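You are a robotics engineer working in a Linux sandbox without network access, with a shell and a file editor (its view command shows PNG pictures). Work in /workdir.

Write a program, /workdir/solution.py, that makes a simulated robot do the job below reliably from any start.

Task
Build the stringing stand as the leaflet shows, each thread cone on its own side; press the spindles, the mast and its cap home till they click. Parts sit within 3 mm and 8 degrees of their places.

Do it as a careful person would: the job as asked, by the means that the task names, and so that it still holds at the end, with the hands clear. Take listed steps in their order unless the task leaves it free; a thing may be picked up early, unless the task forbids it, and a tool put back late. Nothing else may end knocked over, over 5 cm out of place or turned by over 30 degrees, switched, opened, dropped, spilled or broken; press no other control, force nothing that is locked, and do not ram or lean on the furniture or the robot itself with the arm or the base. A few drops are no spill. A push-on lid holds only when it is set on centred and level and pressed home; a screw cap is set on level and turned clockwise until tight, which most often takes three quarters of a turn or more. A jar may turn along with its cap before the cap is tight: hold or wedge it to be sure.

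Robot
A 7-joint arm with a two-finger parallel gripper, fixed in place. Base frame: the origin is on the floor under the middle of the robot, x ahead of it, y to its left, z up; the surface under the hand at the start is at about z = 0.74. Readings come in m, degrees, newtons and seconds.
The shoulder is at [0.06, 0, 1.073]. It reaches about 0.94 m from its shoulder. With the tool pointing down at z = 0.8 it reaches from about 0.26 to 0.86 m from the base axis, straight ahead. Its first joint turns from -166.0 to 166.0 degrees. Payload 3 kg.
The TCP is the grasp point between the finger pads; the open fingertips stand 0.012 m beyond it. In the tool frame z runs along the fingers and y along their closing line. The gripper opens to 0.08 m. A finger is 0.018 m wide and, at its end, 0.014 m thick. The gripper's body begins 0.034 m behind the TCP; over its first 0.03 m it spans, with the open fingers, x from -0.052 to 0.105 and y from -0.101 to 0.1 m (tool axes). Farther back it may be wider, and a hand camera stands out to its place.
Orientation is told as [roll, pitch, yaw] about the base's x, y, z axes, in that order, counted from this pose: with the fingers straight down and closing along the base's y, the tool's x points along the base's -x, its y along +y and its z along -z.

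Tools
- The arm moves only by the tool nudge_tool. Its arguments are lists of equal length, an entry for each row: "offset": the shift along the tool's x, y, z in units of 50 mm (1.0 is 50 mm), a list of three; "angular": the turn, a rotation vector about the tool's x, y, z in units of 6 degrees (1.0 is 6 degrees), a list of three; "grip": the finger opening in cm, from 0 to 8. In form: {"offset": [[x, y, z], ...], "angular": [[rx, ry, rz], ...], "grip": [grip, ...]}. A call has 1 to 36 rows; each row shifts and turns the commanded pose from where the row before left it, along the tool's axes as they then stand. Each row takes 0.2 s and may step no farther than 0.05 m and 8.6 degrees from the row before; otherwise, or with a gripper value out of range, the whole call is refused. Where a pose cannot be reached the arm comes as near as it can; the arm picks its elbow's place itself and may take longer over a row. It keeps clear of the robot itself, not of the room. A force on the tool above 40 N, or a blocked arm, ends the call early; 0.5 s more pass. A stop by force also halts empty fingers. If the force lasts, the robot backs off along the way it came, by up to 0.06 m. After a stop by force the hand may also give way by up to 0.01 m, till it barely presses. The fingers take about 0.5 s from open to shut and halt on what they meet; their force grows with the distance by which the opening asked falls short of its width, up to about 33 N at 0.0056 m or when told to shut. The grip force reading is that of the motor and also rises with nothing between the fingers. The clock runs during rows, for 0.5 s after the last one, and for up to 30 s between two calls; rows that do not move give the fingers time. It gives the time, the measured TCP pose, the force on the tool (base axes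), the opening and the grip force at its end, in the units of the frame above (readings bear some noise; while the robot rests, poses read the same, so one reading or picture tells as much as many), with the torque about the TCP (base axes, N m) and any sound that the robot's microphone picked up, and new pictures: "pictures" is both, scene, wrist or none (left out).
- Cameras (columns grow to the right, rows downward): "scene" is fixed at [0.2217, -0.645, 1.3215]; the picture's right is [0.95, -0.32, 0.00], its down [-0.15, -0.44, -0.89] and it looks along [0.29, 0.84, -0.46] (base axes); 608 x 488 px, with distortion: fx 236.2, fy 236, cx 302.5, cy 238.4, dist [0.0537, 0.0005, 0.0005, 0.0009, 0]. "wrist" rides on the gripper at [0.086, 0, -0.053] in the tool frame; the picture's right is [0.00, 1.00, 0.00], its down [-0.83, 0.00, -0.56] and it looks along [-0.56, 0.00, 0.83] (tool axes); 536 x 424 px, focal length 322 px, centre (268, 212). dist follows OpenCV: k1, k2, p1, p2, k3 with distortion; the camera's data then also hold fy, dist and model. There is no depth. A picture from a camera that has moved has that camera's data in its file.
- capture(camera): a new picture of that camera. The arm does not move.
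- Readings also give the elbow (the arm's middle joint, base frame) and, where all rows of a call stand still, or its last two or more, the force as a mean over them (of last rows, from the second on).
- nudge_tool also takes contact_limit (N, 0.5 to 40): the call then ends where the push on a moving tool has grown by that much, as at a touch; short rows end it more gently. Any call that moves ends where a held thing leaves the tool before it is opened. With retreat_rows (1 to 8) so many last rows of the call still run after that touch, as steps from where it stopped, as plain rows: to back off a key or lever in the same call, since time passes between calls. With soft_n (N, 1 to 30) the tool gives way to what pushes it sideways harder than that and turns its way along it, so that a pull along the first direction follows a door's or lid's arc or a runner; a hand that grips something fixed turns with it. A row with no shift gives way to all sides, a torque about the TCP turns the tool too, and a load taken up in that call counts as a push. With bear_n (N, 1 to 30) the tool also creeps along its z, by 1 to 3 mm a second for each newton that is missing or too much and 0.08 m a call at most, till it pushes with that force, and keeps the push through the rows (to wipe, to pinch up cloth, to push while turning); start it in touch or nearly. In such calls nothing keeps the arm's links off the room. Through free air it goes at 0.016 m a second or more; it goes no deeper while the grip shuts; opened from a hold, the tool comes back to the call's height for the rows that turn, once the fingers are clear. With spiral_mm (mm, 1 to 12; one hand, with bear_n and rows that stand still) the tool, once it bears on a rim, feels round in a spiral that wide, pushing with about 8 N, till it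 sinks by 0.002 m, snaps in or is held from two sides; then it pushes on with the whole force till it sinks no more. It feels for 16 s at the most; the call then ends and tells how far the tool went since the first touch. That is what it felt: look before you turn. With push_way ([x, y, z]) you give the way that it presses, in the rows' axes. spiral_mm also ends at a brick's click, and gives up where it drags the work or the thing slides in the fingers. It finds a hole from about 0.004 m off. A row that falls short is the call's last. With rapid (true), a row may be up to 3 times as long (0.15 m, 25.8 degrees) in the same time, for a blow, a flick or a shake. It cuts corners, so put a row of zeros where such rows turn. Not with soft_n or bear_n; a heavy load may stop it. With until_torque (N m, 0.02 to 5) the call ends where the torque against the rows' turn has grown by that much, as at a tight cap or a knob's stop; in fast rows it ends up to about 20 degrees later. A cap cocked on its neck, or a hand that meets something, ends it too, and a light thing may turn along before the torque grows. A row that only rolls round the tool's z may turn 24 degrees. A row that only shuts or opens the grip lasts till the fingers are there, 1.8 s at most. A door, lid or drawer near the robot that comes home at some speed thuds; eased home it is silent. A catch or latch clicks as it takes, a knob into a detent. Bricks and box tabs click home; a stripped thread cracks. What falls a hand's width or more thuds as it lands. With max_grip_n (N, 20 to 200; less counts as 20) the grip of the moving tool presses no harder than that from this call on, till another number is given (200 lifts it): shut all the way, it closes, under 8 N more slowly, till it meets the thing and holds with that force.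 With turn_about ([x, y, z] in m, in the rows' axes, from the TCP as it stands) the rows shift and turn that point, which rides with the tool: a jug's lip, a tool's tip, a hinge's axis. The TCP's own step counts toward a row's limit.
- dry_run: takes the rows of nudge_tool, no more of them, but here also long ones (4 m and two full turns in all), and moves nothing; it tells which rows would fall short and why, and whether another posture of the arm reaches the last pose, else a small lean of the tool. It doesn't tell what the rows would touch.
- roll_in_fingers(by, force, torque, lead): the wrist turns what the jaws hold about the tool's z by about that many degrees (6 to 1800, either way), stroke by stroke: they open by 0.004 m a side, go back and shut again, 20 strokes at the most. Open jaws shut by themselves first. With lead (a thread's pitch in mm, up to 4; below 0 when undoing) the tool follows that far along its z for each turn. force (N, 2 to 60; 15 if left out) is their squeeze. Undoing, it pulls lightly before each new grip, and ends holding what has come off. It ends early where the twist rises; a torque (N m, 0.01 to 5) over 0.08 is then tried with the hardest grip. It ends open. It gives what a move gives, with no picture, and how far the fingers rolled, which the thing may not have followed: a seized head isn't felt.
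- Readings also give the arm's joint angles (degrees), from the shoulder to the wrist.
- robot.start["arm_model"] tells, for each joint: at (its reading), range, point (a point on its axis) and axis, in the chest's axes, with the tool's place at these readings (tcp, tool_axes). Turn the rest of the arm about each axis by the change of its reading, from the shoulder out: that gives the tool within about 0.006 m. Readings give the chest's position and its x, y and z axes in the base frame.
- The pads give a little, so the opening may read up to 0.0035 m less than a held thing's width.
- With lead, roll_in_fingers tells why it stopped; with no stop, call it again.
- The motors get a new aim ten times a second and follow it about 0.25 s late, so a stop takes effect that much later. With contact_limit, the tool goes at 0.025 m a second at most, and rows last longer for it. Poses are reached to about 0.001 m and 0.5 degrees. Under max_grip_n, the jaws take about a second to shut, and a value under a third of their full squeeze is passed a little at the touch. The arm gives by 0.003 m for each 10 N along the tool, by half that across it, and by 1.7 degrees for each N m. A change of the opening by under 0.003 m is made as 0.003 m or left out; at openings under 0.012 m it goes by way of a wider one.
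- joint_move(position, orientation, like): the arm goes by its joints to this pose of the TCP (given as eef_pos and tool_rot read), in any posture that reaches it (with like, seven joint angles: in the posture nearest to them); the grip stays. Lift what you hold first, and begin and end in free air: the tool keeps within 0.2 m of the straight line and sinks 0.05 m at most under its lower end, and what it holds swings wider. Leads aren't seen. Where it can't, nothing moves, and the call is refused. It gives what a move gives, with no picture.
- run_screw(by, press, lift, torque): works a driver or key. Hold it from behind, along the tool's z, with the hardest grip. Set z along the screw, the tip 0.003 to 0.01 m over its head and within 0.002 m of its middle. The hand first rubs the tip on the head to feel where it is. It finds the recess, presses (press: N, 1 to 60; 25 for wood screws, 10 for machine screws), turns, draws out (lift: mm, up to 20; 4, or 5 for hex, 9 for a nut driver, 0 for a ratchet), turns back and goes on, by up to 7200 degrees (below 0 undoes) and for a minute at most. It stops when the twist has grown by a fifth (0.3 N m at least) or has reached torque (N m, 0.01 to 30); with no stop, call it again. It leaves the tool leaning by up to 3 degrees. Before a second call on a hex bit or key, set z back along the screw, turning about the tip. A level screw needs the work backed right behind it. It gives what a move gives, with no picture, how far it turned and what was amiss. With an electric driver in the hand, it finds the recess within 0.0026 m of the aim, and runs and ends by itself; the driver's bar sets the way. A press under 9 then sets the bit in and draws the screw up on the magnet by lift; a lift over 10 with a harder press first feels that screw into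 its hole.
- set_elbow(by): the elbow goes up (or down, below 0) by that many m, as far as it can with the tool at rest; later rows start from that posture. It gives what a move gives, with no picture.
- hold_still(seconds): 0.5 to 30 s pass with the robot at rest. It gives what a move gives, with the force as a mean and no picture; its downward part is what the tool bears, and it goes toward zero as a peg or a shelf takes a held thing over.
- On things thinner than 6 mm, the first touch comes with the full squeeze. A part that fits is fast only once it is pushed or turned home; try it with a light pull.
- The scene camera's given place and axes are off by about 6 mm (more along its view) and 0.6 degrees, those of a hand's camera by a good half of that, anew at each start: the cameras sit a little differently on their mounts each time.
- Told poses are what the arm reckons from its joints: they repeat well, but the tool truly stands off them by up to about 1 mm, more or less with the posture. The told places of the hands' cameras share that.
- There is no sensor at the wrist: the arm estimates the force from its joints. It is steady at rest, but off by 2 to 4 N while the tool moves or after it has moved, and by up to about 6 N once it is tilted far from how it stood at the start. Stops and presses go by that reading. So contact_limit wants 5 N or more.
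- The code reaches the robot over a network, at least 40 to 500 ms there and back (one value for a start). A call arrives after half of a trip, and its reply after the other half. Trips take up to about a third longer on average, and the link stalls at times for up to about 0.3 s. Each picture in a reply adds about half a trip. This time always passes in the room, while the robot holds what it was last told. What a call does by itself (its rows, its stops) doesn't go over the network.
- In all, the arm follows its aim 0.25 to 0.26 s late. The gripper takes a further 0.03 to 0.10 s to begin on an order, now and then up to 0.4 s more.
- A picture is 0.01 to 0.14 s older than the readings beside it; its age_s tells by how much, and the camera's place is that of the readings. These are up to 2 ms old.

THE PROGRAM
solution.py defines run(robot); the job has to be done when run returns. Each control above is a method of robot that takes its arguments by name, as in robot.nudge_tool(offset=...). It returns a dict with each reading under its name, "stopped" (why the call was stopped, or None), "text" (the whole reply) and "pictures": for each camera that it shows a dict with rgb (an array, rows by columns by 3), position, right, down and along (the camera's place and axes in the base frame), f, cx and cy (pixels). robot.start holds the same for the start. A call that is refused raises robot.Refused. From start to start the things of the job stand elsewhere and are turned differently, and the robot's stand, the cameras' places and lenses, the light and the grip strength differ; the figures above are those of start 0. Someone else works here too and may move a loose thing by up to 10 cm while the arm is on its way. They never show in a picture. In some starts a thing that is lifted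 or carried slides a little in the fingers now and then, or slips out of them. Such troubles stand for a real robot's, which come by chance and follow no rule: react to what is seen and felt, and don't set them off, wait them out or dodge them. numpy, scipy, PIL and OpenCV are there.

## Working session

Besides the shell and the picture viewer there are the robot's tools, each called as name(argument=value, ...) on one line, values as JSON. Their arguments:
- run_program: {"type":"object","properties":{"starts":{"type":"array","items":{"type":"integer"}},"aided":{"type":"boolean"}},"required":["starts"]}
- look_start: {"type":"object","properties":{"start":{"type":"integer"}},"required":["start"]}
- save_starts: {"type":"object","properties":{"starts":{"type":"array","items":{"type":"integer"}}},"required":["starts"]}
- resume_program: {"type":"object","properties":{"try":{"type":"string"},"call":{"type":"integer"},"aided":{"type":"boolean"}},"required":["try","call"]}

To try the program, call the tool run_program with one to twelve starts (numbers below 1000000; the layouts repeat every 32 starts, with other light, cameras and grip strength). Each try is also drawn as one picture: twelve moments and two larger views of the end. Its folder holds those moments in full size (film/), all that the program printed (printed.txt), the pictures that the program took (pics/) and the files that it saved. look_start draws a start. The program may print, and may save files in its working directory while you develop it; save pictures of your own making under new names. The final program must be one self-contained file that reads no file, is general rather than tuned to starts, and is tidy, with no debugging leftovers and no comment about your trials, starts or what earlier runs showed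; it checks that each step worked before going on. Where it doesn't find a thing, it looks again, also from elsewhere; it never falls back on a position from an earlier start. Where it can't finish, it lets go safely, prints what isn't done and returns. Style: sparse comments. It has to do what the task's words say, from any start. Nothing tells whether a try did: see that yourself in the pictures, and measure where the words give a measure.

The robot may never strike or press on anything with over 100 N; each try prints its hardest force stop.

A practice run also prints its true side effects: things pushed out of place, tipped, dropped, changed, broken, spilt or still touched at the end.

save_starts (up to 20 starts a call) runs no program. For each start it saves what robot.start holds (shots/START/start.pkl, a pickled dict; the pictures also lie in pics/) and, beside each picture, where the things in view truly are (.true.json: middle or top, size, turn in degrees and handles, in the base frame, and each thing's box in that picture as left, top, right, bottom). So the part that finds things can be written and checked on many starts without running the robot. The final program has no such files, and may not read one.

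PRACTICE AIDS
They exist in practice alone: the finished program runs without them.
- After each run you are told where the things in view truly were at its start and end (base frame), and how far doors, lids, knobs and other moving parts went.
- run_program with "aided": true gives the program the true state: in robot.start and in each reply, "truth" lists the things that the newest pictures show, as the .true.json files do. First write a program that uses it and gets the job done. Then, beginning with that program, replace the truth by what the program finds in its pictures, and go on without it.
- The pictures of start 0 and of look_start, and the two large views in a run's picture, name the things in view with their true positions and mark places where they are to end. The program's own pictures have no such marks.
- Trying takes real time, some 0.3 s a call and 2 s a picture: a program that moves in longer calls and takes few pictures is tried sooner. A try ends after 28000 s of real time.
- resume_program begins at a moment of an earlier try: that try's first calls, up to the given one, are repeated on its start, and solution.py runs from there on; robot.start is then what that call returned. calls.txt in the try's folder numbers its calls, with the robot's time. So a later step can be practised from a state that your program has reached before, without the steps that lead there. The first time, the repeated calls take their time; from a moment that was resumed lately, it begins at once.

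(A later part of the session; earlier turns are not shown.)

run_program(starts=[5,8,9,10,11,12,13,14,15,16,17,18])

```text
start 5: the program ran to its end; ended at 72 s after 22 calls; force stops 0; side effects: none; picture: runs/018_start5/film.png
truly, at the start (base frame, m): stringing stand base middle [0.667, -0.155, 0.753], turned 83.0 degrees; cone seat middle [0.439, -0.193, 0.751], turned 85.0 degrees; lime thread cone middle [0.637, 0.275, 0.798], turned -29.0 degrees; cone seat middle [0.532, 0.025, 0.751], turned -81.0 degrees; violet thread cone middle [0.76, 0.159, 0.798], turned -113.0 degrees; thread guide arm middle [0.573, -0.37, 0.746], turned 168.0 degrees; small bead cup middle [0.538, 0.15, 0.753], turned 149.0 degrees; cone spindle middle [0.727, -0.33, 0.803], turned -94.0 degrees; cone spindle middle [0.724, -0.385, 0.803], turned -94.0 degrees; square mast middle [0.72, -0.44, 0.85], turned -94.0 degrees; mast cap middle [0.553, -0.072, 0.75], turned -175.0 degrees
truly, at the end (base frame, m): stringing stand base middle [0.667, -0.155, 0.753], turned 83.0 degrees; cone seat middle [0.439, -0.193, 0.751], turned 85.0 degrees; lime thread cone middle [0.637, 0.275, 0.798], turned -29.0 degrees; cone seat middle [0.532, 0.025, 0.751], turned -81.0 degrees; violet thread cone middle [0.76, 0.159, 0.798], turned -113.0 degrees; thread guide arm middle [0.573, -0.37, 0.746], turned 168.0 degrees; small bead cup middle [0.538, 0.15, 0.753], turned 149.0 degrees; cone spindle middle [0.727, -0.33, 0.803], turned -94.0 degrees; cone spindle middle [0.724, -0.385, 0.803], turned -94.0 degrees; square mast middle [0.72, -0.44, 0.85], turned -94.0 degrees; mast cap middle [0.553, -0.072, 0.75], turned -175.0 degrees; spindle block middle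 [0.724, -0.385, 0.754], turned -94.0 degrees; stringing stand leaflet middle [0.948, -0.143, 0.873], turned -82.0 degrees
spindle for the lime cone it is not where it was
spindle for the lime cone it is not where it was
22 calls 11 pics 207s cpu 40s

start 8: the program ran to its end; ended at 431 s after 247 calls; force stops 0; side effects: none; picture: runs/018_start8/film.png
truly, at the start (base frame, m): stringing stand base middle [0.651, -0.092, 0.753], turned -102.0 degrees; cone seat middle [0.727, 0.094, 0.751], turned 26.0 degrees; lime thread cone middle [0.63, 0.172, 0.798], turned -178.0 degrees; cone seat middle [0.699, 0.313, 0.751], turned -41.0 degrees; violet thread cone middle [0.429, 0.061, 0.798], turned 0.0 degrees; thread guide arm middle [0.431, -0.108, 0.746], turned -54.0 degrees; small bead cup middle [0.48, 0.269, 0.753], turned -180.0 degrees; cone spindle middle [0.733, -0.278, 0.803], turned -86.0 degrees; cone spindle middle [0.737, -0.333, 0.803], turned -86.0 degrees; square mast middle [0.741, -0.388, 0.85], turned -86.0 degrees; mast cap middle [0.53, -0.047, 0.75], turned 11.0 degrees
truly, at the end (base frame, m): stringing stand base middle [0.651, -0.092, 0.753], turned -102.0 degrees; cone seat middle [0.656, -0.165, 0.777], turned 27.0 degrees; lime thread cone middle [0.687, -0.028, 0.835], turned 163.0 degrees; cone seat middle [0.686, -0.028, 0.777], turned -117.0 degrees; violet thread cone middle [0.657, -0.164, 0.835], turned -1.0 degrees; thread guide arm middle [0.671, -0.097, 0.932], turned 78.0 degrees; small bead cup middle [0.618, -0.085, 0.761], turned 42.0 degrees; square mast middle [0.671, -0.096, 0.849], turned 168.0 degrees; mast cap middle [0.671, -0.096, 0.948], turned 74.0 degrees
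247 calls 55 pics 597s cpu 88s

start 9: the program ran to its end; ended at 465 s after 220 calls; force stops 0; side effects: none; picture: runs/018_start9/film.png
truly, at the start (base frame, m): stringing stand base middle [0.687, 0.204, 0.753], turned 68.0 degrees; cone seat middle [0.495, 0.136, 0.751], turned 148.0 degrees; lime thread cone middle [0.648, 0.418, 0.798], turned -88.0 degrees; cone seat middle [0.701, 0.569, 0.751], turned -47.0 degrees; violet thread cone middle [0.503, 0.372, 0.798], turned -79.0 degrees; thread guide arm middle [0.52, -0.042, 0.746], turned -52.0 degrees; small bead cup middle [0.514, 0.515, 0.753], turned -24.0 degrees; cone spindle middle [0.679, -0.057, 0.803], turned -89.0 degrees; cone spindle middle [0.68, -0.112, 0.803], turned -89.0 degrees; square mast middle [0.681, -0.167, 0.85], turned -89.0 degrees; mast cap middle [0.813, -0.089, 0.75], turned 23.0 degrees
truly, at the end (base frame, m): stringing stand base middle [0.687, 0.204, 0.753], turned 68.0 degrees; lime thread cone middle [0.642, 0.147, 0.835], turned -139.0 degrees; violet thread cone middle [0.694, 0.276, 0.835], turned -84.0 degrees; thread guide arm middle [0.668, 0.211, 0.932], turned 68.0 degrees; small bead cup middle [0.718, 0.191, 0.761], turned 15.0 degrees; square mast middle [0.668, 0.212, 0.849], turned -22.0 degrees; mast cap middle [0.668, 0.212, 0.948], turned 175.0 degrees; stringing stand leaflet middle [0.944, 0.172, 0.873], turned -99.0 degrees
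220 calls 49 pics 580s cpu 79s

start 10: the program ran to its end; ended at 415 s after 220 calls; force stops 0; side effects: none; picture: runs/018_start10/film.png
truly, at the start (base frame, m): stringing stand base middle [0.503, -0.446, 0.753], turned -126.0 degrees; cone seat middle [0.27, -0.366, 0.751], turned -122.0 degrees; lime thread cone middle [0.523, -0.148, 0.798], turned -72.0 degrees; cone seat middle [0.596, -0.257, 0.751], turned -156.0 degrees; violet thread cone middle [0.417, -0.261, 0.798], turned 173.0 degrees; thread guide arm middle [0.194, -0.593, 0.746], turned -124.0 degrees; small bead cup middle [0.724, -0.467, 0.753], turned -168.0 degrees; cone spindle middle [0.354, -0.611, 0.803], turned -136.0 degrees; cone spindle middle [0.314, -0.648, 0.803], turned -136.0 degrees; square mast middle [0.274, -0.686, 0.85], turned -136.0 degrees; mast cap middle [0.434, -0.627, 0.75], turned 156.0 degrees
truly, at the end (base frame, m): stringing stand base middle [0.503, -0.446, 0.753], turned -126.0 degrees; lime thread cone middle [0.561, -0.401, 0.835], turned -93.0 degrees; cone seat middle [0.561, -0.402, 0.777], turned -175.0 degrees; violet thread cone middle [0.477, -0.514, 0.835], turned 134.0 degrees; thread guide arm middle [0.519, -0.458, 0.932], turned 54.0 degrees; small bead cup middle [0.475, -0.426, 0.761], turned -101.0 degrees; square mast middle [0.519, -0.458, 0.849], turned -126.0 degrees; mast cap middle [0.519, -0.458, 0.948], turned 26.0 degrees; stringing stand leaflet middle [0.539, -0.725, 0.873], turned -133.0 degrees
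220 calls 49 pics 550s cpu 84s

start 11: the program ran to its end; ended at 438 s after 220 calls; force stops 0; side effects: none; picture: runs/018_start11/film.png
truly, at the start (base frame, m): stringing stand base middle [0.455, -0.127, 0.753], turned 169.0 degrees; cone seat middle [0.615, 0.058, 0.751], turned -63.0 degrees; lime thread cone middle [0.597, 0.195, 0.798], turned 86.0 degrees; cone seat middle [0.459, 0.042, 0.751], turned 167.0 degrees; violet thread cone middle [0.545, 0.33, 0.798], turned 36.0 degrees; thread guide arm middle [0.629, -0.357, 0.746], turned -87.0 degrees; small bead cup middle [0.46, 0.177, 0.753], turned 114.0 degrees; cone spindle middle [0.51, -0.264, 0.803], turned -86.0 degrees; cone spindle middle [0.514, -0.319, 0.803], turned -86.0 degrees; square mast middle [0.517, -0.373, 0.85], turned -86.0 degrees; mast cap middle [0.729, -0.05, 0.75], turned -46.0 degrees
truly, at the end (base frame, m): stringing stand base middle [0.455, -0.127, 0.753], turned 169.0 degrees; lime thread cone middle [0.52, -0.161, 0.835], turned 23.0 degrees; cone seat middle [0.382, -0.133, 0.777], turned 120.0 degrees; violet thread cone middle [0.383, -0.133, 0.835], turned -21.0 degrees; thread guide arm middle [0.451, -0.147, 0.932], turned -11.0 degrees; small bead cup middle [0.463, -0.093, 0.761], turned 149.0 degrees; square mast middle [0.451, -0.147, 0.849], turned -102.0 degrees; mast cap middle [0.451, -0.147, 0.948], turned -63.0 degrees; spindle block middle [0.514, -0.319, 0.754], turned -86.0 degrees
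220 calls 48 pics 556s cpu 78s

start 12: the program ran to its end; ended at 447 s after 261 calls; force stops 0; side effects: none; picture: runs/018_start12/film.png
truly, at the start (base frame, m): stringing stand base middle [0.451, 0.238, 0.753], turned -140.0 degrees; cone seat middle [0.218, 0.482, 0.751], turned 145.0 degrees; lime thread cone middle [0.405, 0.459, 0.798], turned -69.0 degrees; cone seat middle [0.287, 0.584, 0.751], turned -118.0 degrees; violet thread cone middle [0.543, 0.535, 0.798], turned -124.0 degrees; thread guide arm middle [0.671, 0.192, 0.746], turned 165.0 degrees; small bead cup middle [0.389, 0.607, 0.753], turned -9.0 degrees; cone spindle middle [0.728, 0.297, 0.803], turned -13.0 degrees; cone spindle middle [0.782, 0.284, 0.803], turned -13.0 degrees; square mast middle [0.836, 0.272, 0.85], turned -13.0 degrees; mast cap middle [0.333, 0.401, 0.75], turned 146.0 degrees
truly, at the end (base frame, m): stringing stand base middle [0.451, 0.238, 0.753], turned -140.0 degrees; cone seat middle [0.517, 0.268, 0.777], turned 104.0 degrees; lime thread cone middle [0.516, 0.268, 0.835], turned -91.0 degrees; cone seat middle [0.41, 0.178, 0.777], turned 152.0 degrees; violet thread cone middle [0.41, 0.179, 0.835], turned 180.0 degrees; thread guide arm middle [0.464, 0.223, 0.932], turned -140.0 degrees; small bead cup middle [0.428, 0.265, 0.761], turned -17.0 degrees; square mast middle [0.464, 0.223, 0.849], turned -140.0 degrees; mast cap middle [0.464, 0.223, 0.948], turned 119.0 degrees
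guide arm it is not where it was
261 calls 58 pics 587s cpu 89s

start 13: the program ran to its end; ended at 189 s after 131 calls; force stops 0; side effects: ss spindle1 is still touched; picture: runs/018_start13/film.png
truly, at the start (base frame, m): stringing stand base middle [0.618, -0.029, 0.753], turned -157.0 degrees; cone seat middle [0.396, 0.015, 0.751], turned -161.0 degrees; lime thread cone middle [0.709, 0.154, 0.798], turned -68.0 degrees; cone seat middle [0.624, 0.269, 0.751], turned -55.0 degrees; violet thread cone middle [0.743, 0.365, 0.798], turned 77.0 degrees; thread guide arm middle [0.612, -0.256, 0.746], turned -86.0 degrees; small bead cup middle [0.467, 0.343, 0.753], turned -162.0 degrees; cone spindle middle [0.758, -0.194, 0.803], turned -95.0 degrees; cone spindle middle [0.754, -0.248, 0.803], turned -95.0 degrees; square mast middle [0.749, -0.303, 0.85], turned -95.0 degrees; mast cap middle [0.422, -0.177, 0.75], turned 8.0 degrees
truly, at the end (base frame, m): stringing stand base middle [0.618, -0.029, 0.753], turned -157.0 degrees; cone seat middle [0.396, 0.015, 0.751], turned -161.0 degrees; lime thread cone middle [0.709, 0.154, 0.798], turned -68.0 degrees; cone seat middle [0.624, 0.269, 0.751], turned -55.0 degrees; thread guide arm middle [0.612, -0.256, 0.746], turned -86.0 degrees; small bead cup middle [0.467, 0.343, 0.753], turned -162.0 degrees; cone spindle middle [0.69, -0.019, 0.802], turned -123.0 degrees; cone spindle middle [0.566, -0.075, 0.922], turned -126.0 degrees; square mast middle [0.749, -0.303, 0.85], turned -95.0 degrees; mast cap middle [0.422, -0.177, 0.75], turned 8.0 degrees; spindle block middle [0.754, -0.248, 0.754], turned -95.0 degrees; stringing stand leaflet middle [0.948,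 0.024, 0.873], turned -90.0 degrees
spindle for the violet cone it doesn't go in
131 calls 34 pics 342s cpu 50s

start 14: the program ran to its end; ended at 408 s after 210 calls; force stops 0; side effects: none; picture: runs/018_start14/film.png
truly, at the start (base frame, m): stringing stand base middle [0.275, -0.398, 0.753], turned 61.0 degrees; cone seat middle [0.467, -0.199, 0.751], turned 68.0 degrees; lime thread cone middle [0.632, -0.445, 0.799], turned -131.0 degrees; cone seat middle [0.552, -0.301, 0.751], turned 57.0 degrees; violet thread cone middle [0.463, -0.584, 0.798], turned -83.0 degrees; thread guide arm middle [0.538, -0.496, 0.746], turned 119.0 degrees; small bead cup middle [0.742, -0.282, 0.753], turned -13.0 degrees; cone spindle middle [0.313, -0.685, 0.803], turned -147.0 degrees; cone spindle middle [0.266, -0.715, 0.803], turned -147.0 degrees; square mast middle [0.22, -0.744, 0.85], turned -147.0 degrees; mast cap middle [0.38, -0.554, 0.75], turned 141.0 degrees
truly, at the end (base frame, m): stringing stand base middle [0.275, -0.398, 0.753], turned 61.0 degrees; lime thread cone middle [0.223, -0.45, 0.835], turned 160.0 degrees; violet thread cone middle [0.291, -0.328, 0.835], turned -137.0 degrees; thread guide arm middle [0.257, -0.389, 0.932], turned 61.0 degrees; small bead cup middle [0.742, -0.282, 0.753], turned -13.0 degrees; square mast middle [0.257, -0.389, 0.849], turned 151.0 degrees; mast cap middle [0.257, -0.389, 0.948], turned 41.0 degrees; stringing stand leaflet middle [0.661, -0.67, 0.873], turned -133.0 degrees
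seat for the lime cone it is not where it was
bead cup it is not where it was
bead cup it is not where it was
210 calls 50 pics 544s cpu 83s

start 15: the program ran to its end; ended at 502 s after 232 calls; force stops 0; side effects: none; picture: runs/018_start15/film.png
truly, at the start (base frame, m): stringing stand base middle [0.614, 0.005, 0.753], turned -84.0 degrees; cone seat middle [0.737, -0.149, 0.751], turned 3.0 degrees; lime thread cone middle [0.717, 0.374, 0.798], turned 5.0 degrees; cone seat middle [0.573, 0.324, 0.751], turned -131.0 degrees; violet thread cone middle [0.441, -0.018, 0.798], turned 160.0 degrees; thread guide arm middle [0.575, -0.289, 0.746], turned -78.0 degrees; small bead cup middle [0.435, 0.134, 0.753], turned -136.0 degrees; cone spindle middle [0.667, -0.25, 0.803], turned -89.0 degrees; cone spindle middle [0.669, -0.305, 0.803], turned -89.0 degrees; square mast middle [0.67, -0.36, 0.85], turned -89.0 degrees; mast cap middle [0.75, -0.259, 0.75], turned -137.0 degrees
truly, at the end (base frame, m): stringing stand base middle [0.615, 0.005, 0.753], turned -84.0 degrees; cone seat middle [0.642, -0.063, 0.777], turned -9.0 degrees; lime thread cone middle [0.627, 0.076, 0.835], turned -83.0 degrees; cone seat middle [0.627, 0.076, 0.777], turned -144.0 degrees; violet thread cone middle [0.643, -0.063, 0.835], turned 127.0 degrees; thread guide arm middle [0.635, 0.007, 0.932], turned 96.0 degrees; small bead cup middle [0.58, 0.001, 0.761], turned 112.0 degrees; square mast middle [0.634, 0.007, 0.849], turned -83.0 degrees; mast cap middle [0.634, 0.007, 0.948], turned -56.0 degrees
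232 calls 53 pics 609s cpu 87s

start 16: the program ran to its end; ended at 520 s after 310 calls; force stops 0; side effects: ss dish is still touched; picture: runs/018_start16/film.png
truly, at the start (base frame, m): stringing stand base middle [0.536, -0.103, 0.753], turned -44.0 degrees; cone seat middle [0.491, 0.314, 0.751], turned -23.0 degrees; lime thread cone middle [0.737, 0.224, 0.798], turned -90.0 degrees; cone seat middle [0.712, 0.117, 0.751], turned -110.0 degrees; violet thread cone middle [0.612, 0.192, 0.798], turned 72.0 degrees; thread guide arm middle [0.512, -0.366, 0.746], turned 160.0 degrees; small bead cup middle [0.733, 0.339, 0.753], turned -118.0 degrees; cone spindle middle [0.715, -0.288, 0.803], turned -69.0 degrees; cone spindle middle [0.734, -0.34, 0.803], turned -69.0 degrees; square mast middle [0.754, -0.391, 0.85], turned -69.0 degrees; mast cap middle [0.702, 0.007, 0.75], turned 6.0 degrees
truly, at the end (base frame, m): stringing stand base middle [0.536, -0.103, 0.753], turned -44.0 degrees; cone seat middle [0.499, -0.04, 0.777], turned -71.0 degrees; lime thread cone middle [0.498, -0.04, 0.835], turned -131.0 degrees; cone seat middle [0.6, -0.137, 0.777], turned -63.0 degrees; violet thread cone middle [0.599, -0.137, 0.835], turned 38.0 degrees; thread guide arm middle [0.513, -0.365, 0.746], turned 162.0 degrees; small bead cup middle [0.513, -0.128, 0.872], turned -164.0 degrees; square mast middle [0.55, -0.089, 0.849], turned 136.0 degrees; mast cap middle [0.55, -0.089, 0.948], turned -36.0 degrees; spindle block middle [0.734, -0.34, 0.754], turned -69.0 degrees; stringing stand leaflet middle [0.909, -0.016, 0.873], turned -88.0 degrees
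mast cap it is not where it was
bead cup it doesn't go in
310 calls 66 pics 652s cpu 103s

start 17: the program ran to its end; ended at 487 s after 290 calls; force stops 0; side effects: ss dish is still touched; picture: runs/018_start17/film.png
truly, at the start (base frame, m): stringing stand base middle [0.62, -0.1, 0.753], turned -90.0 degrees; cone seat middle [0.571, 0.305, 0.751], turned 99.0 degrees; lime thread cone middle [0.481, -0.012, 0.798], turned -14.0 degrees; cone seat middle [0.741, 0.081, 0.751], turned -38.0 degrees; violet thread cone middle [0.768, -0.126, 0.798], turned 144.0 degrees; thread guide arm middle [0.439, -0.386, 0.746], turned -80.0 degrees; small bead cup middle [0.662, 0.403, 0.753], turned -138.0 degrees; cone spindle middle [0.67, -0.282, 0.803], turned -112.0 degrees; cone spindle middle [0.649, -0.333, 0.803], turned -112.0 degrees; square mast middle [0.629, -0.384, 0.85], turned -112.0 degrees; mast cap middle [0.742, -0.205, 0.75], turned 4.0 degrees
truly, at the end (base frame, m): stringing stand base middle [0.62, -0.1, 0.753], turned -90.0 degrees; cone seat middle [0.641, -0.17, 0.777], turned 33.0 degrees; lime thread cone middle [0.64, -0.17, 0.835], turned -29.0 degrees; cone seat middle [0.64, -0.03, 0.777], turned -47.0 degrees; violet thread cone middle [0.641, -0.029, 0.835], turned 127.0 degrees; thread guide arm middle [0.641, -0.1, 0.932], turned 90.0 degrees; small bead cup middle [0.589, -0.101, 0.873], turned 124.0 degrees; square mast middle [0.64, -0.1, 0.849], turned -90.0 degrees; mast cap middle [0.64, -0.1, 0.948], turned 65.0 degrees; spindle block middle [0.649, -0.333, 0.754], turned -112.0 degrees; stringing stand leaflet middle [0.941, -0.084, 0.873], turned -87.0 degrees
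bead cup it doesn't go in
290 calls 63 pics 644s cpu 102s

start 18: the program ran to its end; ended at 459 s after 220 calls; force stops 0; side effects: none; picture: runs/018_start18/film.png
truly, at the start (base frame, m): stringing stand base middle [0.529, 0.348, 0.753], turned -129.0 degrees; cone seat middle [0.527, 0.642, 0.751], turned -155.0 degrees; lime thread cone middle [0.347, 0.609, 0.798], turned -130.0 degrees; cone seat middle [0.35, 0.793, 0.751], turned 148.0 degrees; violet thread cone middle [0.457, 0.547, 0.798], turned 59.0 degrees; thread guide arm middle [0.704, 0.177, 0.746], turned -76.0 degrees; small bead cup middle [0.208, 0.632, 0.753], turned -48.0 degrees; cone spindle middle [0.778, 0.346, 0.803], turned -62.0 degrees; cone spindle middle [0.803, 0.297, 0.803], turned -62.0 degrees; square mast middle [0.829, 0.248, 0.85], turned -62.0 degrees; mast cap middle [0.39, 0.366, 0.75], turned -147.0 degrees
truly, at the end (base frame, m): stringing stand base middle [0.529, 0.348, 0.753], turned -129.0 degrees; lime thread cone middle [0.587, 0.39, 0.835], turned -169.0 degrees; violet thread cone middle [0.502, 0.282, 0.835], turned 38.0 degrees; thread guide arm middle [0.545, 0.335, 0.932], turned -129.0 degrees; small bead cup middle [0.502, 0.369, 0.761], turned -49.0 degrees; square mast middle [0.545, 0.335, 0.849], turned 141.0 degrees; mast cap middle [0.545, 0.335, 0.948], turned 157.0 degrees
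220 calls 48 pics 561s cpu 79s
```

```bash
cd /workdir && ls && wc -l src/*.py dev/*.py && cat src/00_head.py src/10_shapes.py
```

```text
dev
mk.sh
pics
runs
shots
solution.py
src
start0
tmp
   137 src/00_head.py
    82 src/10_shapes.py
   170 src/20_fit.py
   136 src/30_find.py
   237 src/40_arm.py
   168 src/50_bench.py
   109 src/60_plan.py
   193 src/70_job.py
    22 dev/colours.py
    20 dev/exp_reach.py
    16 dev/exp_survey.py
    12 dev/exp_wrist.py
    42 dev/explore_base.py
    11 dev/fing0.py
    12 dev/fing1.py
    25 dev/fing2.py
    17 dev/fing3.py
    53 dev/fing4.py
    25 dev/fing5.py
    13 dev/fing6.py
    10 dev/fing7.py
    60 dev/fit0.py
    71 dev/geo.py
    10 dev/geo2.py
    21 dev/geo_base.py
    19 dev/hand.py
    17 dev/leaf.py
    15 dev/leaf2.py
    40 dev/lib.py
    13 dev/mont.py
     5 dev/ov.py
     9 dev/show.py
     9 dev/survey_sheet.py
     5 dev/t_bear.py
    18 dev/t_cal.py
    18 dev/t_end.py
    21 dev/t_find.py
    21 dev/t_held.py
    25 dev/t_plan.py
    17 dev/t_rel.py
    19 dev/t_stock.py
    16 dev/truths.py
    65 dev/wrap.py
  2024 total
"""Builds the stringing stand: spindles, seats, cones, mast, guide arm, cap and bead cup."""
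from collections import namedtuple
from functools import cached_property

import cv2
import numpy as np
from scipy.spatial import ConvexHull
from scipy.spatial.transform import Rotation

TABLE = 0.74
SHOULDER = np.array([0.06, 0.0, 1.073])
UP = np.array([0.0, 0.0, 1.0])


class Trouble(Exception):
    """A step went wrong and has to be taken up again."""


# ---------------------------------------------------------------- geometry

def frame(p=(0, 0, 0), R=None):
    T = np.eye(4)
    T[:3, 3] = p
    if R is not None:
        T[:3, :3] = R
    return T


def turn(axis, degrees):
    return Rotation.from_rotvec(np.radians(degrees) * np.eye(3)["xyz".index(axis)]).as_matrix()


def standing(x, y, yaw=0.0, z=TABLE):
    return frame((x, y, z), turn("z", yaw))


def apply(T, points):
    return np.asarray(points) @ T[:3, :3].T + T[:3, 3]


def inverse(T):
    return frame(-T[:3, :3].T @ T[:3, 3], T[:3, :3].T)


def yaw_of(T):
    return np.degrees(np.arctan2(T[1, 0], T[0, 0]))


def tilt_of(T):
    return np.degrees(np.arccos(np.clip(T[2, 2], -1, 1)))


def wrap(degrees, period=360.0):
    return (degrees + period / 2) % period - period / 2


def bearing(p):
    return np.degrees(np.arctan2(p[..., 1], p[..., 0] - SHOULDER[0]))


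def radius(p):
    return np.hypot(p[..., 0] - SHOULDER[0], p[..., 1])


def polar(r, degrees, z):
    a = np.radians(degrees)
    return np.stack(np.broadcast_arrays(SHOULDER[0] + r * np.cos(a), r * np.sin(a), z), -1)


def apart(a, b):
    return float(np.hypot(a[0] - b[0], a[1] - b[1]))


def circle(r, z, x=0.0, y=0.0, n=32):
    a = np.arange(n) * 2 * np.pi / n
    return np.stack([x + r * np.cos(a), y + r * np.sin(a), np.full(n, z)], 1)


def rectangle(x0, x1, y0, y1, z):
    return np.array([[x0, y0, z], [x1, y0, z], [x1, y1, z], [x0, y1, z]], float)


def lattice(xs, ys, zs):
    return np.stack(np.meshgrid(xs, ys, zs, indexing="ij"), -1).reshape(-1, 3).astype(float)


class Solid:
    """A convex piece of a thing."""

    def __init__(self, points):
        self.points = points
        self.planes = np.unique(ConvexHull(points).equations.round(7), axis=0)
        self.middle = (points.min(0) + points.max(0)) / 2
        self.half = points.max(0) - self.middle

    def distance(self, points):
        """About how far the points are from this wedge, box or turned piece."""
        if len(self.points) < 8:
            return (points @ self.planes[:, :3].T + self.planes[:, 3]).max(1)
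        d = np.abs(points - self.middle)
        if len(self.points) > 8:
            d[:, 0], d[:, 1] = np.hypot(d[:, 0], d[:, 1]), -1
        d -= self.half
        return np.linalg.norm(np.maximum(d, 0), axis=1) + np.minimum(d.max(1), 0)

    def hides(self, eye, points):
        """Which lines of sight from eye to the points pass through this piece."""
        normals, offsets = self.planes[:, :3], self.planes[:, 3] + 0.0003
        start = normals @ eye + offsets
        rate = (points - eye) @ normals.T
        cross = -start / np.where(np.abs(rate) < 1e-12, 1e-12, rate)
        enter = np.where(rate <= -1e-12, cross, 0).max(1)
        leave = np.where(rate > -1e-12, cross, 1).min(1)
        return enter < leave


def box(x0, x1, y0, y1, z0, z1):
    return Solid(np.vstack([rectangle(x0, x1, y0, y1, z0), rectangle(x0, x1, y0, y1, z1)]))


def post(half, z0, z1):
    return box(-half, half, -half, half, z0, z1)


def lathe(*profile):
    return Solid(np.vstack([circle(r, z) for r, z in profile]))


class Shape:
    """Convex pieces, closed lines that show on faces looking up, and points that show its colour."""

    def __init__(self, solids, marks=(), core=None):
        self.solids, self.marks, self.core = solids, marks, core
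        self.points = np.vstack([s.points for s in solids] or marks)
        self.low, self.high = self.points.min(0), self.points.max(0)
        self.middle = (self.low + self.high) / 2
        self.size = np.linalg.norm(self.points - self.middle, axis=1).max()


# ---------------------------------------------------------------- the things, each with its foot at the origin

DECK, SOCKET_X, SOCKET_Y, RING_Y = 0.026, 0.07, 0.02, -0.035


def on_leaflet(points):
    """From across and up the leaning page to the leaflet's frame."""
    return points @ turn("x", 63.5).T


SHAPES = {
    "leaflet": Shape([Solid(np.array([[x, y, z] for x in (-0.21, 0.21)
                                      for y, z in ((0.001, 0.002), (0.132, 0.265), (0.193, 0.002))]))],
                     [on_leaflet(rectangle(0.041, 0.162, 0.0155, 0.084, 0.0005))],
                     on_leaflet(lattice([-0.19, -0.16, -0.04, -0.015, 0.015, 0.03, 0.175, 0.195], [0.02, 0.07], 0))),
    "base": Shape([box(-0.115, 0.115, -0.065, 0, 0, 0.006), box(-0.115, 0.115, 0, 0.065, 0, DECK),
                   box(-0.115, -0.036, -0.02, 0.001, 0, DECK), box(0.036, 0.115, -0.02, 0.001, 0, DECK)],
                  [circle(0.0046, DECK, side * SOCKET_X, SOCKET_Y, 16) for side in (-1, 1)]
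                  + [rectangle(-0.005, 0.005, SOCKET_Y - 0.005, SOCKET_Y + 0.005, DECK),
                     circle(0.0274, 0.0147, 0, RING_Y), circle(0.0234, 0.0147, 0, RING_Y)],
                  lattice([-0.1, -0.045, 0.045, 0.1], [-0.05, 0, 0.05], 0.005)),
    "block": Shape([box(-0.085, 0.085, -0.035, 0.035, 0, 0.028)], [rectangle(-0.085, 0.085, -0.035, 0.035, 0.028)],
                   lattice([-0.072, -0.028, 0.028, 0.072], [-0.022, 0, 0.022], 0.024)),
    "spindle": Shape([lathe((0.003, 0), (0.0042, 0.002), (0.0042, 0.015)),
                      lathe((0.0065, 0.015), (0.0065, 0.093), (0.0031, 0.1012))], [circle(0.0031, 0.1012, n=12)],
                     lattice(0, 0, np.linspace(0.025, 0.09, 6))),
    "mast": Shape([post(0.0046, 0, 0.017), post(0.0074, 0.017, 0.178), post(0.0048, 0.178, 0.188),
                   lathe((0.0033, 0.188), (0.0033, 0.197), (0.0027, 0.199))],
                  [rectangle(-0.0074, 0.0074, -0.0074, 0.0074, 0.178), rectangle(-0.0048, 0.0048, -0.0048, 0.0048, 0.188)],
                  lattice(0, 0, np.linspace(0.025, 0.17, 8))),
    "seat": Shape([lathe((0.028, 0), (0.028, 0.0096)), lathe((0.018, 0.0096), (0.0104, 0.022))],
                  [circle(0.028, 0.0096), circle(0.0074, 0.022, n=16)], circle(0.02, 0.008, n=10)),
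    "arm": Shape([box(-0.085, 0.085, -0.0109, 0.0109, 0, 0.0118)],
                 [rectangle(-0.0052, 0.0052, -0.0052, 0.0052, 0.0118)]
                 + [circle(r, 0.0123, side * SOCKET_X, n=16) for side in (-1, 1) for r in (0.0064, 0.0025)],
                 lattice([-0.055, -0.035, -0.015, 0.015, 0.035, 0.055], [-0.003, 0.003], 0.01)),
    "cap": Shape([lathe((0.012, 0), (0.012, 0.0157), (0.0093, 0.0187))], [circle(0.0093, 0.0187)],
                 circle(0.005, 0.01, n=6)),
    "cup": Shape([lathe((0.0215, 0), (0.023, 0.012)), lathe((0.025, 0.012), (0.0262, 0.026))],
                 [circle(0.0262, 0.026), circle(0.023, 0.026)], circle(0.017, 0.016, n=10)),
}
SHAPES["lime"] = SHAPES["violet"] = Shape(
    [lathe((0.031, 0), (0.031, 0.002), (0.0215, 0.0135)), lathe((0.0225, 0.0145), (0.0228, 0.0985), (0.0146, 0.1095)),
     lathe((0.0142, 0.1095), (0.0134, 0.117))], [circle(0.0134, 0.117)],
    np.vstack([circle(0.0195, z, n=6) for z in (0.04, 0.07, 0.095)]))

# Log colour against the table's (red less green, blue less green, brightness) and how far it may stray.
PAINT = {
    "leaflet": ((-0.09, 0.2, 0.15), (0.1, 0.1, 0.6)),
    "base": ((-0.52, 0.3, -0.45), (0.2, 0.2, 0.7)),
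    "lime": ((-0.62, -1.4, -1.0), (0.3, 0.5, 0.9)),
    "violet": ((0.5, 1.35, -0.9), (0.3, 0.45, 0.9)),
    "arm": ((0.68, 0.62, -0.05), (0.28, 0.25, 0.7)),
    "block": ((0.17, -0.17, -0.2), (0.09, 0.14, 0.6)),
    "seat": ((-0.13, 0.27, -1.1), (0.13, 0.14, 0.5)),
    "cap": ((-0.13, 0.26, -0.95), (0.13, 0.14, 0.5)),
    "cup": ((-0.08, 0.16, 0.15), (0.09, 0.1, 0.5)),
    "spindle": ((-0.06, 0.13, 0.05), (0.12, 0.14, 0.6)),
    "mast": ((-0.05, 0.1, -0.2), (0.2, 0.25, 0.8)),
}
PERIOD = {"leaflet": 360, "base": 360, "block": 180, "arm": 180, "mast": 90}


def finger(side):
    """A finger's pieces, in the tool's axes from the face of its pad."""
    pad = [(0, 0.0094), (0.014, 0.0094), (0, -0.0061), (0.0078, -0.0061), (0.0135, -0.0061)]
    stem = [(0.0082, -0.0061), (0.0145, -0.0061), (0.017, -0.024), (0.026, -0.024), (0.017, -0.04), (0.028, -0.04)]
    return Shape([Solid(np.array([[x, side * y, z] for x in (-0.0076, front) for y, z in piece]))
                  for front, piece in ((0.0088, pad), (0.0096, stem))])


def pad_borders(side):
    """The lines that bound a finger's black pad, in the tool's axes turned over."""
    lines = [[(8.8, 1.5, 9.4), (8.8, 8.4, 9.4)], [(8.9, 9.35, 7.8), (9.1, 9.35, -4.8)],
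             [(7.9, 7.95, -6.2), (-5.9, 7.95, -6.2)], [(-7.65, 7, -6.25), (-7.65, 1.9, -6.25)]]
    return Shape([], list(np.array(lines) * [-0.001, 0.001 * side, -0.001]))


FINGERS = {side: finger(side) for side in (-1, 1)}
PAD_BORDERS = {side: pad_borders(side) for side in (-1, 1)}
```

```bash
cd /workdir && cat src/20_fit.py src/30_find.py
```

```text
# ---------------------------------------------------------------- pictures and edge fitting

class View:
    """A picture of the hand's camera, with the hand as it stood."""

    def __init__(self, picture, tool, opening, mount):
        self.rgb = np.asarray(picture["rgb"], np.float32)
        self.height, self.width = self.rgb.shape[:2]
        axes = np.stack([picture["right"], picture["down"], picture["along"]], 1)
        self.told = frame(apply(tool, CAMERA), Rotation.from_matrix(axes).as_matrix())
        self.f = picture["f"]
        self.centre = np.array([picture["cx"], picture["cy"]]) - 0.5
        self.tool, self.opening = tool, opening
        self.remount(mount)
        soft = cv2.GaussianBlur(self.rgb, (0, 0), 1.0)
        self.level = np.log(soft + 8)
        self.gx = cv2.Sobel(np.log(soft + 25), cv2.CV_32F, 1, 0, scale=0.125)
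        self.gy = cv2.Sobel(np.log(soft + 25), cv2.CV_32F, 0, 1, scale=0.125)

    @cached_property
    def edges(self):
        """For eight directions of the normal, how clearly an edge shows near each pixel."""
        normals = circle(1, 0, n=16)[:8, :2].astype(np.float32)
        return np.stack([cv2.GaussianBlur(cv2.dilate(clearness(self.gx, self.gy, *n), np.ones((3, 3), np.uint8)), (0, 0), 1)
                         for n in normals])

    @cached_property
    def free(self):
        """The pixels that show neither the border nor a finger."""
        mask = np.pad(np.ones((self.height - 2, self.width - 2), np.uint8), 1)
        for shape, T in self.fingers():
            for solid in shape.solids:
                cv2.fillConvexPoly(mask, cv2.convexHull(self.project(apply(T, solid.points)).astype(np.int32)), 0)
        return cv2.erode(mask, np.ones((7, 7), np.uint8)) > 0

    def remount(self, mount):
        self.pose = self.told @ frame(mount[:3], Rotation.from_rotvec(mount[3:]).as_matrix())
        self.eye = self.pose[:3, 3]

    def local(self, points):
        return (points - self.eye) @ self.pose[:3, :3]

    def project(self, points):
        q = self.local(points)
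        return self.centre + self.f * q[..., :2] / np.maximum(q[..., 2:], 0.01)

    def on_plane(self, pixels, z):
        flat = (np.asarray(pixels, float) - self.centre) / self.f
        rays = np.concatenate([flat, np.ones_like(flat[..., :1])], -1) @ self.pose[:3, :3].T
        return self.eye + rays * (z - self.eye[2]) / np.minimum(rays[..., 2:], -0.05)

    def inside(self, pixels, border=4):
        return ((pixels > border) & (pixels < np.array([self.width, self.height]) - 1 - border)).all(-1)

    def fingers(self):
        return [(FINGERS[side], self.tool @ frame((0, side * self.opening / 2, 0))) for side in (-1, 1)]

    def pads(self):
        return [(self, PAD_BORDERS[side], self.tool @ frame((0, side * self.opening / 2, 0), turn("y", 180)), [])
                for side in (-1, 1)]

    def sees(self, points, blockers):
        seen = self.inside(self.project(points)) & (self.local(points)[:, 2] > 0.02)
        for shape, T in list(blockers) + self.fingers():
            if not seen.any():
                break
            back = inverse(T)
            eye, local = apply(back, self.eye), apply(back, points)
            rays = local - eye
            along = np.clip(rays @ (shape.middle - eye) / (rays ** 2).sum(1), 0, 1)
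            near = seen & (np.linalg.norm(eye + along[:, None] * rays - shape.middle, axis=1) < shape.size)
            if near.any():
                seen[near] = ~np.any([s.hides(eye, local[near]) for s in shape.solids], 0)
        return seen


def sample(image, pixels):
    grid = np.asarray(pixels, np.float32).reshape(len(pixels), -1, 2)
    out = cv2.remap(image, grid, None, cv2.INTER_LINEAR, borderMode=cv2.BORDER_REPLICATE)
    return out.reshape(pixels.shape[:-1] + image.shape[2:])


def spaced(loop, pixels, step):
    """Points along a closed line, evenly spaced in the picture, and the line's normals there."""
    sides = np.roll(pixels, -1, 0) - pixels
    lengths = np.linalg.norm(sides, axis=1) + 1e-9
    ends = np.cumsum(lengths)
    count = int(np.clip(ends[-1] / step, 6, 400 / step))
    at = (np.arange(count) + 0.5) * ends[-1] / count
    i = np.searchsorted(ends, at)
    part = 1 - (ends[i] - at) / lengths[i]
    points = loop[i] + part[:, None] * (np.roll(loop, -1, 0)[i] - loop[i])
    return points, np.stack([sides[i, 1], -sides[i, 0]], 1) / lengths[i, None]


def outline(view, shape, T, blockers=(), step=2.5):
    """Points on the visible edges, in the thing's frame, and the edges' normals in the picture."""
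    loops = []
    for solid in shape.solids:
        hull = cv2.convexHull(view.project(apply(T, solid.points)).astype(np.float32), returnPoints=False)
        loops.append(solid.points[hull[:, 0]])
    eye = apply(inverse(T), view.eye)
    loops += [mark for mark in shape.marks if eye[2] > mark[0, 2] + 0.01]
    lines = [spaced(loop, view.project(apply(T, loop)), step) for loop in loops]
    points, normals = (np.vstack(part) for part in zip(*lines))
    seen = view.sees(apply(T, points), [(shape, T), *blockers])
    return points[seen], normals[seen]


def clearness(gx, gy, nx, ny):
    """How clearly these gradients show an edge with this normal, from 0 to 1."""
    across = np.linalg.norm(gx * nx + gy * ny, axis=-1)
    along = np.linalg.norm(gx * ny - gy * nx, axis=-1)
    clear = np.maximum(across - 1.5 * along, 0)
    return clear / (clear + 0.04)


def find_edges(view, pixels, normals, width):
    """The nearest clear edge along each normal: its offset in pixels and its weight."""
    steps = np.arange(-width - 2, width + 2.01, 0.5)
    tangents = normals[:, ::-1] * [1, -1]
    line = pixels[:, None] + steps[None, :, None] * normals[:, None]
    profile = sum(sample(view.rgb, line + k * tangents[:, None]) for k in (-1, 0, 1)) / 3
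    slope = cv2.filter2D(profile, -1, np.array([[-1, -2, -1.5, 0, 1.5, 2, 1]], np.float32) / 8.5)
    slope = np.linalg.norm(slope, axis=2)
    peaks = (slope >= np.roll(slope, 1, 1)) & (slope >= np.roll(slope, -1, 1)) & (np.abs(steps) <= width)
    i = (peaks * np.sqrt(slope) * np.exp(-0.7 * (steps / width) ** 2)).argmax(1)
    rows = np.arange(len(i))
    before, peak, after = slope[rows, i - 1], slope[rows, i], slope[rows, (i + 1) % len(steps)]
    offsets = steps[i] + 0.25 * (before - after) / np.minimum(before - 2 * peak + after, -1e-6)
    spots = pixels + offsets[:, None] * normals
    weights = clearness(sample(view.gx, spots), sample(view.gy, spots), normals[:, :1], normals[:, 1:]) * peaks[rows, i]
    return np.where(weights > 0, offsets, 0), weights


def fit_edges(scene, spread, widths=(4, 2.5, 1.5, 1.5), start=None):
    """Finds the parameters v for which scene(v), a list of (view, shape, pose, blockers), meets the
    edges in the pictures. spread is the prior's width for each parameter. Also gives the support."""
    spread = np.asarray(spread, float)
    v = np.zeros(len(spread)) if start is None else np.array(start, float)
    support = 0.0
    for width in widths:
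        found = []
        for view, shape, T, blockers in scene(v):
            points, normals = outline(view, shape, T, blockers)
            if len(points) == 0:
                found.append((points, normals, normals, np.zeros(0)))
                continue
            pixels = view.project(apply(T, points))
            offsets, weights = find_edges(view, pixels, normals, width)
            found.append((points, normals, pixels + offsets[:, None] * normals, weights))
        weights = np.concatenate([f[3] for f in found])
        if len(weights) < 10:
            return v, 0.0

        def misses(u):
            return np.concatenate([((view.project(apply(T, f[0])) - f[2]) * f[1]).sum(1)
                                   for (view, _, T, _), f in zip(scene(u), found)])

        miss = misses(v)
        J = np.stack([(misses(v + d) - miss) / 0.01 for d in np.diag(spread) * 0.01], 1)
        change = np.zeros(len(v))
        for _ in range(5):
            w = weights / (1 + ((miss + J @ change) / (0.3 * width)) ** 2)
            change = np.linalg.solve(J.T @ (J * w[:, None]) + np.eye(len(v)), -J.T @ (w * miss) - v / spread)
        v = v + change * spread
        support = float(np.mean(weights * np.exp(-(miss + J @ change) ** 2)))
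    return v, support


# ---------------------------------------------------------------- finding things

def table_colour(views):
    pixels = lattice(np.arange(10, 530, 8), np.arange(10, 310, 8), 0)[:, :2]
    levels = [sample(view.level, pixels)[np.abs(radius(view.on_plane(pixels, TABLE)) - 0.55) < 0.2] for view in views]
    return np.median(np.vstack(levels), 0)


def likeness(view, kind, table):
    """For each pixel, how well it matches the colour of this kind of thing, from 0 to 1."""
    level = view.level - table
    mean, width = np.array(PAINT[kind], np.float32)
    colour = np.stack([level[..., 0] - level[..., 1], level[..., 2] - level[..., 1], level.mean(2)], -1)
    return np.exp(-0.5 * (((colour - mean) / width) ** 2).sum(2)).astype(np.float32)


def surround(view, shape, T):
    """Points on the table that show just outside a thing's silhouette."""
    pixels = np.clip(view.project(apply(T, shape.points)), -600, 1100)
    grown = (pixels[:, None] + circle(7, 0, n=8)[:, :2]).reshape(-1, 2)
    hull = cv2.convexHull(grown.astype(np.float32))[:, 0]
    return view.on_plane(spaced(hull, hull, 10)[0], TABLE)


def look_up(view, images, points, shifts, layer=0):
    """The images' mean over the points that are in sight, for each shift of them, and their share."""
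    pixels = view.project(points + shifts[:, None]).round().astype(int)
    columns, rows = np.clip(pixels[..., 0], 0, view.width - 1), np.clip(pixels[..., 1], 0, view.height - 1)
    seen = view.free[rows, columns]
    return (images[layer, rows, columns] * seen).sum(1) / np.maximum(seen.sum(1), 1), seen.mean(1)


def edge_match(view, shape, T, shifts, step):
    """How well a thing's outline meets the edges in the picture, for each shift, and the share in sight."""
    points, normals = outline(view, shape, T, step=step)
    if len(points) < 10:
        return np.zeros(len(shifts)), 0
    layers = np.round(np.arctan2(normals[:, 1], normals[:, 0]) * 8 / np.pi).astype(int) % 8
    return look_up(view, view.edges, apply(T, points), shifts, layers)


def colour_match(view, paint, shape, T, shifts):
    inner, share = look_up(view, paint[None], apply(T, shape.core), shifts)
    match = inner * (share > 0.45)
    likely = match > 0.35
    if likely.any():
        match[likely] -= 0.7 * look_up(view, paint[None], surround(view, shape, T), shifts[likely])[0]
    return match * likely


def refine(view, kind, T, blockers, riders=(), slack=0.004):
    """Shifts and turns a thing on the table till it meets the edges. Gives its merit and its pose."""
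    shape = SHAPES[kind]
    middle = apply(T, shape.middle)
    members = [(shape, T), *riders]

    def change(v):
        return frame(middle) @ standing(*v, 0) @ frame(-middle)

    def scene(v):
        moved = [(s, change(v) @ U) for s, U in members]
        return [(view, s, U, [*blockers, *moved]) for s, U in moved]

    width = np.clip(slack * view.f / np.linalg.norm(middle - view.eye), 3, 10)
    turning = 4 if kind in PERIOD or T[2, 2] ** 2 < 0.9 else 0.01
    v, support = fit_edges(scene, [0.006, 0.006, turning], np.geomspace(width, 1.5, 4))
    return support, change(v) @ T


def search(view, kind, table, blockers, rest=np.eye(4), centre=None, reach=0.15, keep=4):
    """Where the picture shows this kind of thing resting on the table: (merit, pose), the best first."""
    shape, paint = SHAPES[kind], likeness(view, kind, table)
    pixel = (view.eye[2] - TABLE) / view.f
    step = (5 if shape.size > 0.1 else 3.5) * pixel
    if centre is None:
        centre, reach = view.on_plane(view.centre, TABLE), 0.5
    ticks = np.arange(-reach, reach, step)
    spots = lattice(centre[0] + ticks, centre[1] + ticks, 0)
    core = apply(rest, shape.core)
    height = TABLE + core[:, 2].mean()
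    blur = max(np.ptp(core[:, :2], axis=0).min() / 2, 0.004) / pixel
    near = cv2.GaussianBlur(cv2.dilate(paint, np.ones((5, 5), np.uint8)), (0, 0), 0.7 * blur)
    spots = spots[(np.abs(radius(spots) - 0.6) < 0.38) & (look_up(view, near[None], UP[None] * height, spots)[0] > 0.3)]
    spots = spots[view.sees(spots + UP * height, blockers)]
    period = 360 if rest[2, 2] ** 2 < 0.9 else PERIOD.get(kind, 1)
    yaws = np.arange(0, period, min(np.degrees(1.3 * step / shape.size), 20))
    cells = np.floor(spots[:, :2] / (0.2 if shape.size > 0.08 else 0.1)) @ [1, 100]
    found = []
    for cell in np.unique(cells):
        here = spots[cells == cell]
        middle = here.mean(0)
        for yaw in yaws:
            if kind == "leaflet" and abs(wrap(yaw + 90 - bearing(middle))) > 45:
                continue
            T = standing(*middle[:2], yaw) @ rest
            colour = colour_match(view, paint, shape, T, here - middle)
            shifts, colour = (here - middle)[colour > 0.25], colour[colour > 0.25]
            if len(shifts) == 0:
                continue
            edges, share = edge_match(view, shape, T, shifts, max(3, 0.15 * shape.size / step))
            merit = edges ** 2 * colour * share
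            found += [(merit[i], frame(shifts[i]) @ T) for i in np.argsort(-merit)[:6]]
    found.sort(key=lambda f: -f[0])
    tried, results = [], []
    for _, T in found:
        if len(tried) == keep:
            break
        if all(apart(T[:3, 3], U[:3, 3]) > 3 * step or np.abs(T[:3, :3] - U[:3, :3]).max() > 0.3 for U in tried):
            tried.append(T)
            support, T = refine(view, kind, T, blockers, slack=step)
            results.append((support * colour_match(view, paint, shape, T, np.zeros((1, 3)))[0], T))
    return sorted(results, key=lambda f: -f[0])


def fit_in_hand(view, shape, place, slack):
    """Fits a part between the pads, starting from this place in the tool's frame."""
    def changed(v):
        return frame(v[:3], Rotation.from_rotvec(v[3:], degrees=True).as_matrix()) @ place

    v, support = fit_edges(lambda v: [(view, shape, view.tool @ changed(v), [])],
                           [0.0008 * slack, 0.0004, 0.0005 * slack, 0.8, 1.5 * slack, 0.8], (5, 3, 2, 1.5, 1.5))
    return support, changed(v)


def slid_places(view, shape, place, keep=4):
    """Places to which a part may have slid or swung between the pads, the likeliest first."""
    offsets = lattice(np.arange(-0.012, 0.0121, 0.0012), 0, np.arange(-0.004, 0.0041, 0.001))
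    found = []
    for swing in np.arange(-24, 25, 3):
        for slide in (0, 0.009, 0.018, 0.027):
            moved = frame((0, 0, slide)) @ frame(R=turn("y", swing)) @ place
            match = edge_match(view, shape, view.tool @ moved, offsets @ view.tool[:3, :3].T, 4)[0]
            found.append((match.max(), frame(offsets[match.argmax()]) @ moved))
    return [moved for _, moved in sorted(found, key=lambda f: -f[0])[:keep]]
```

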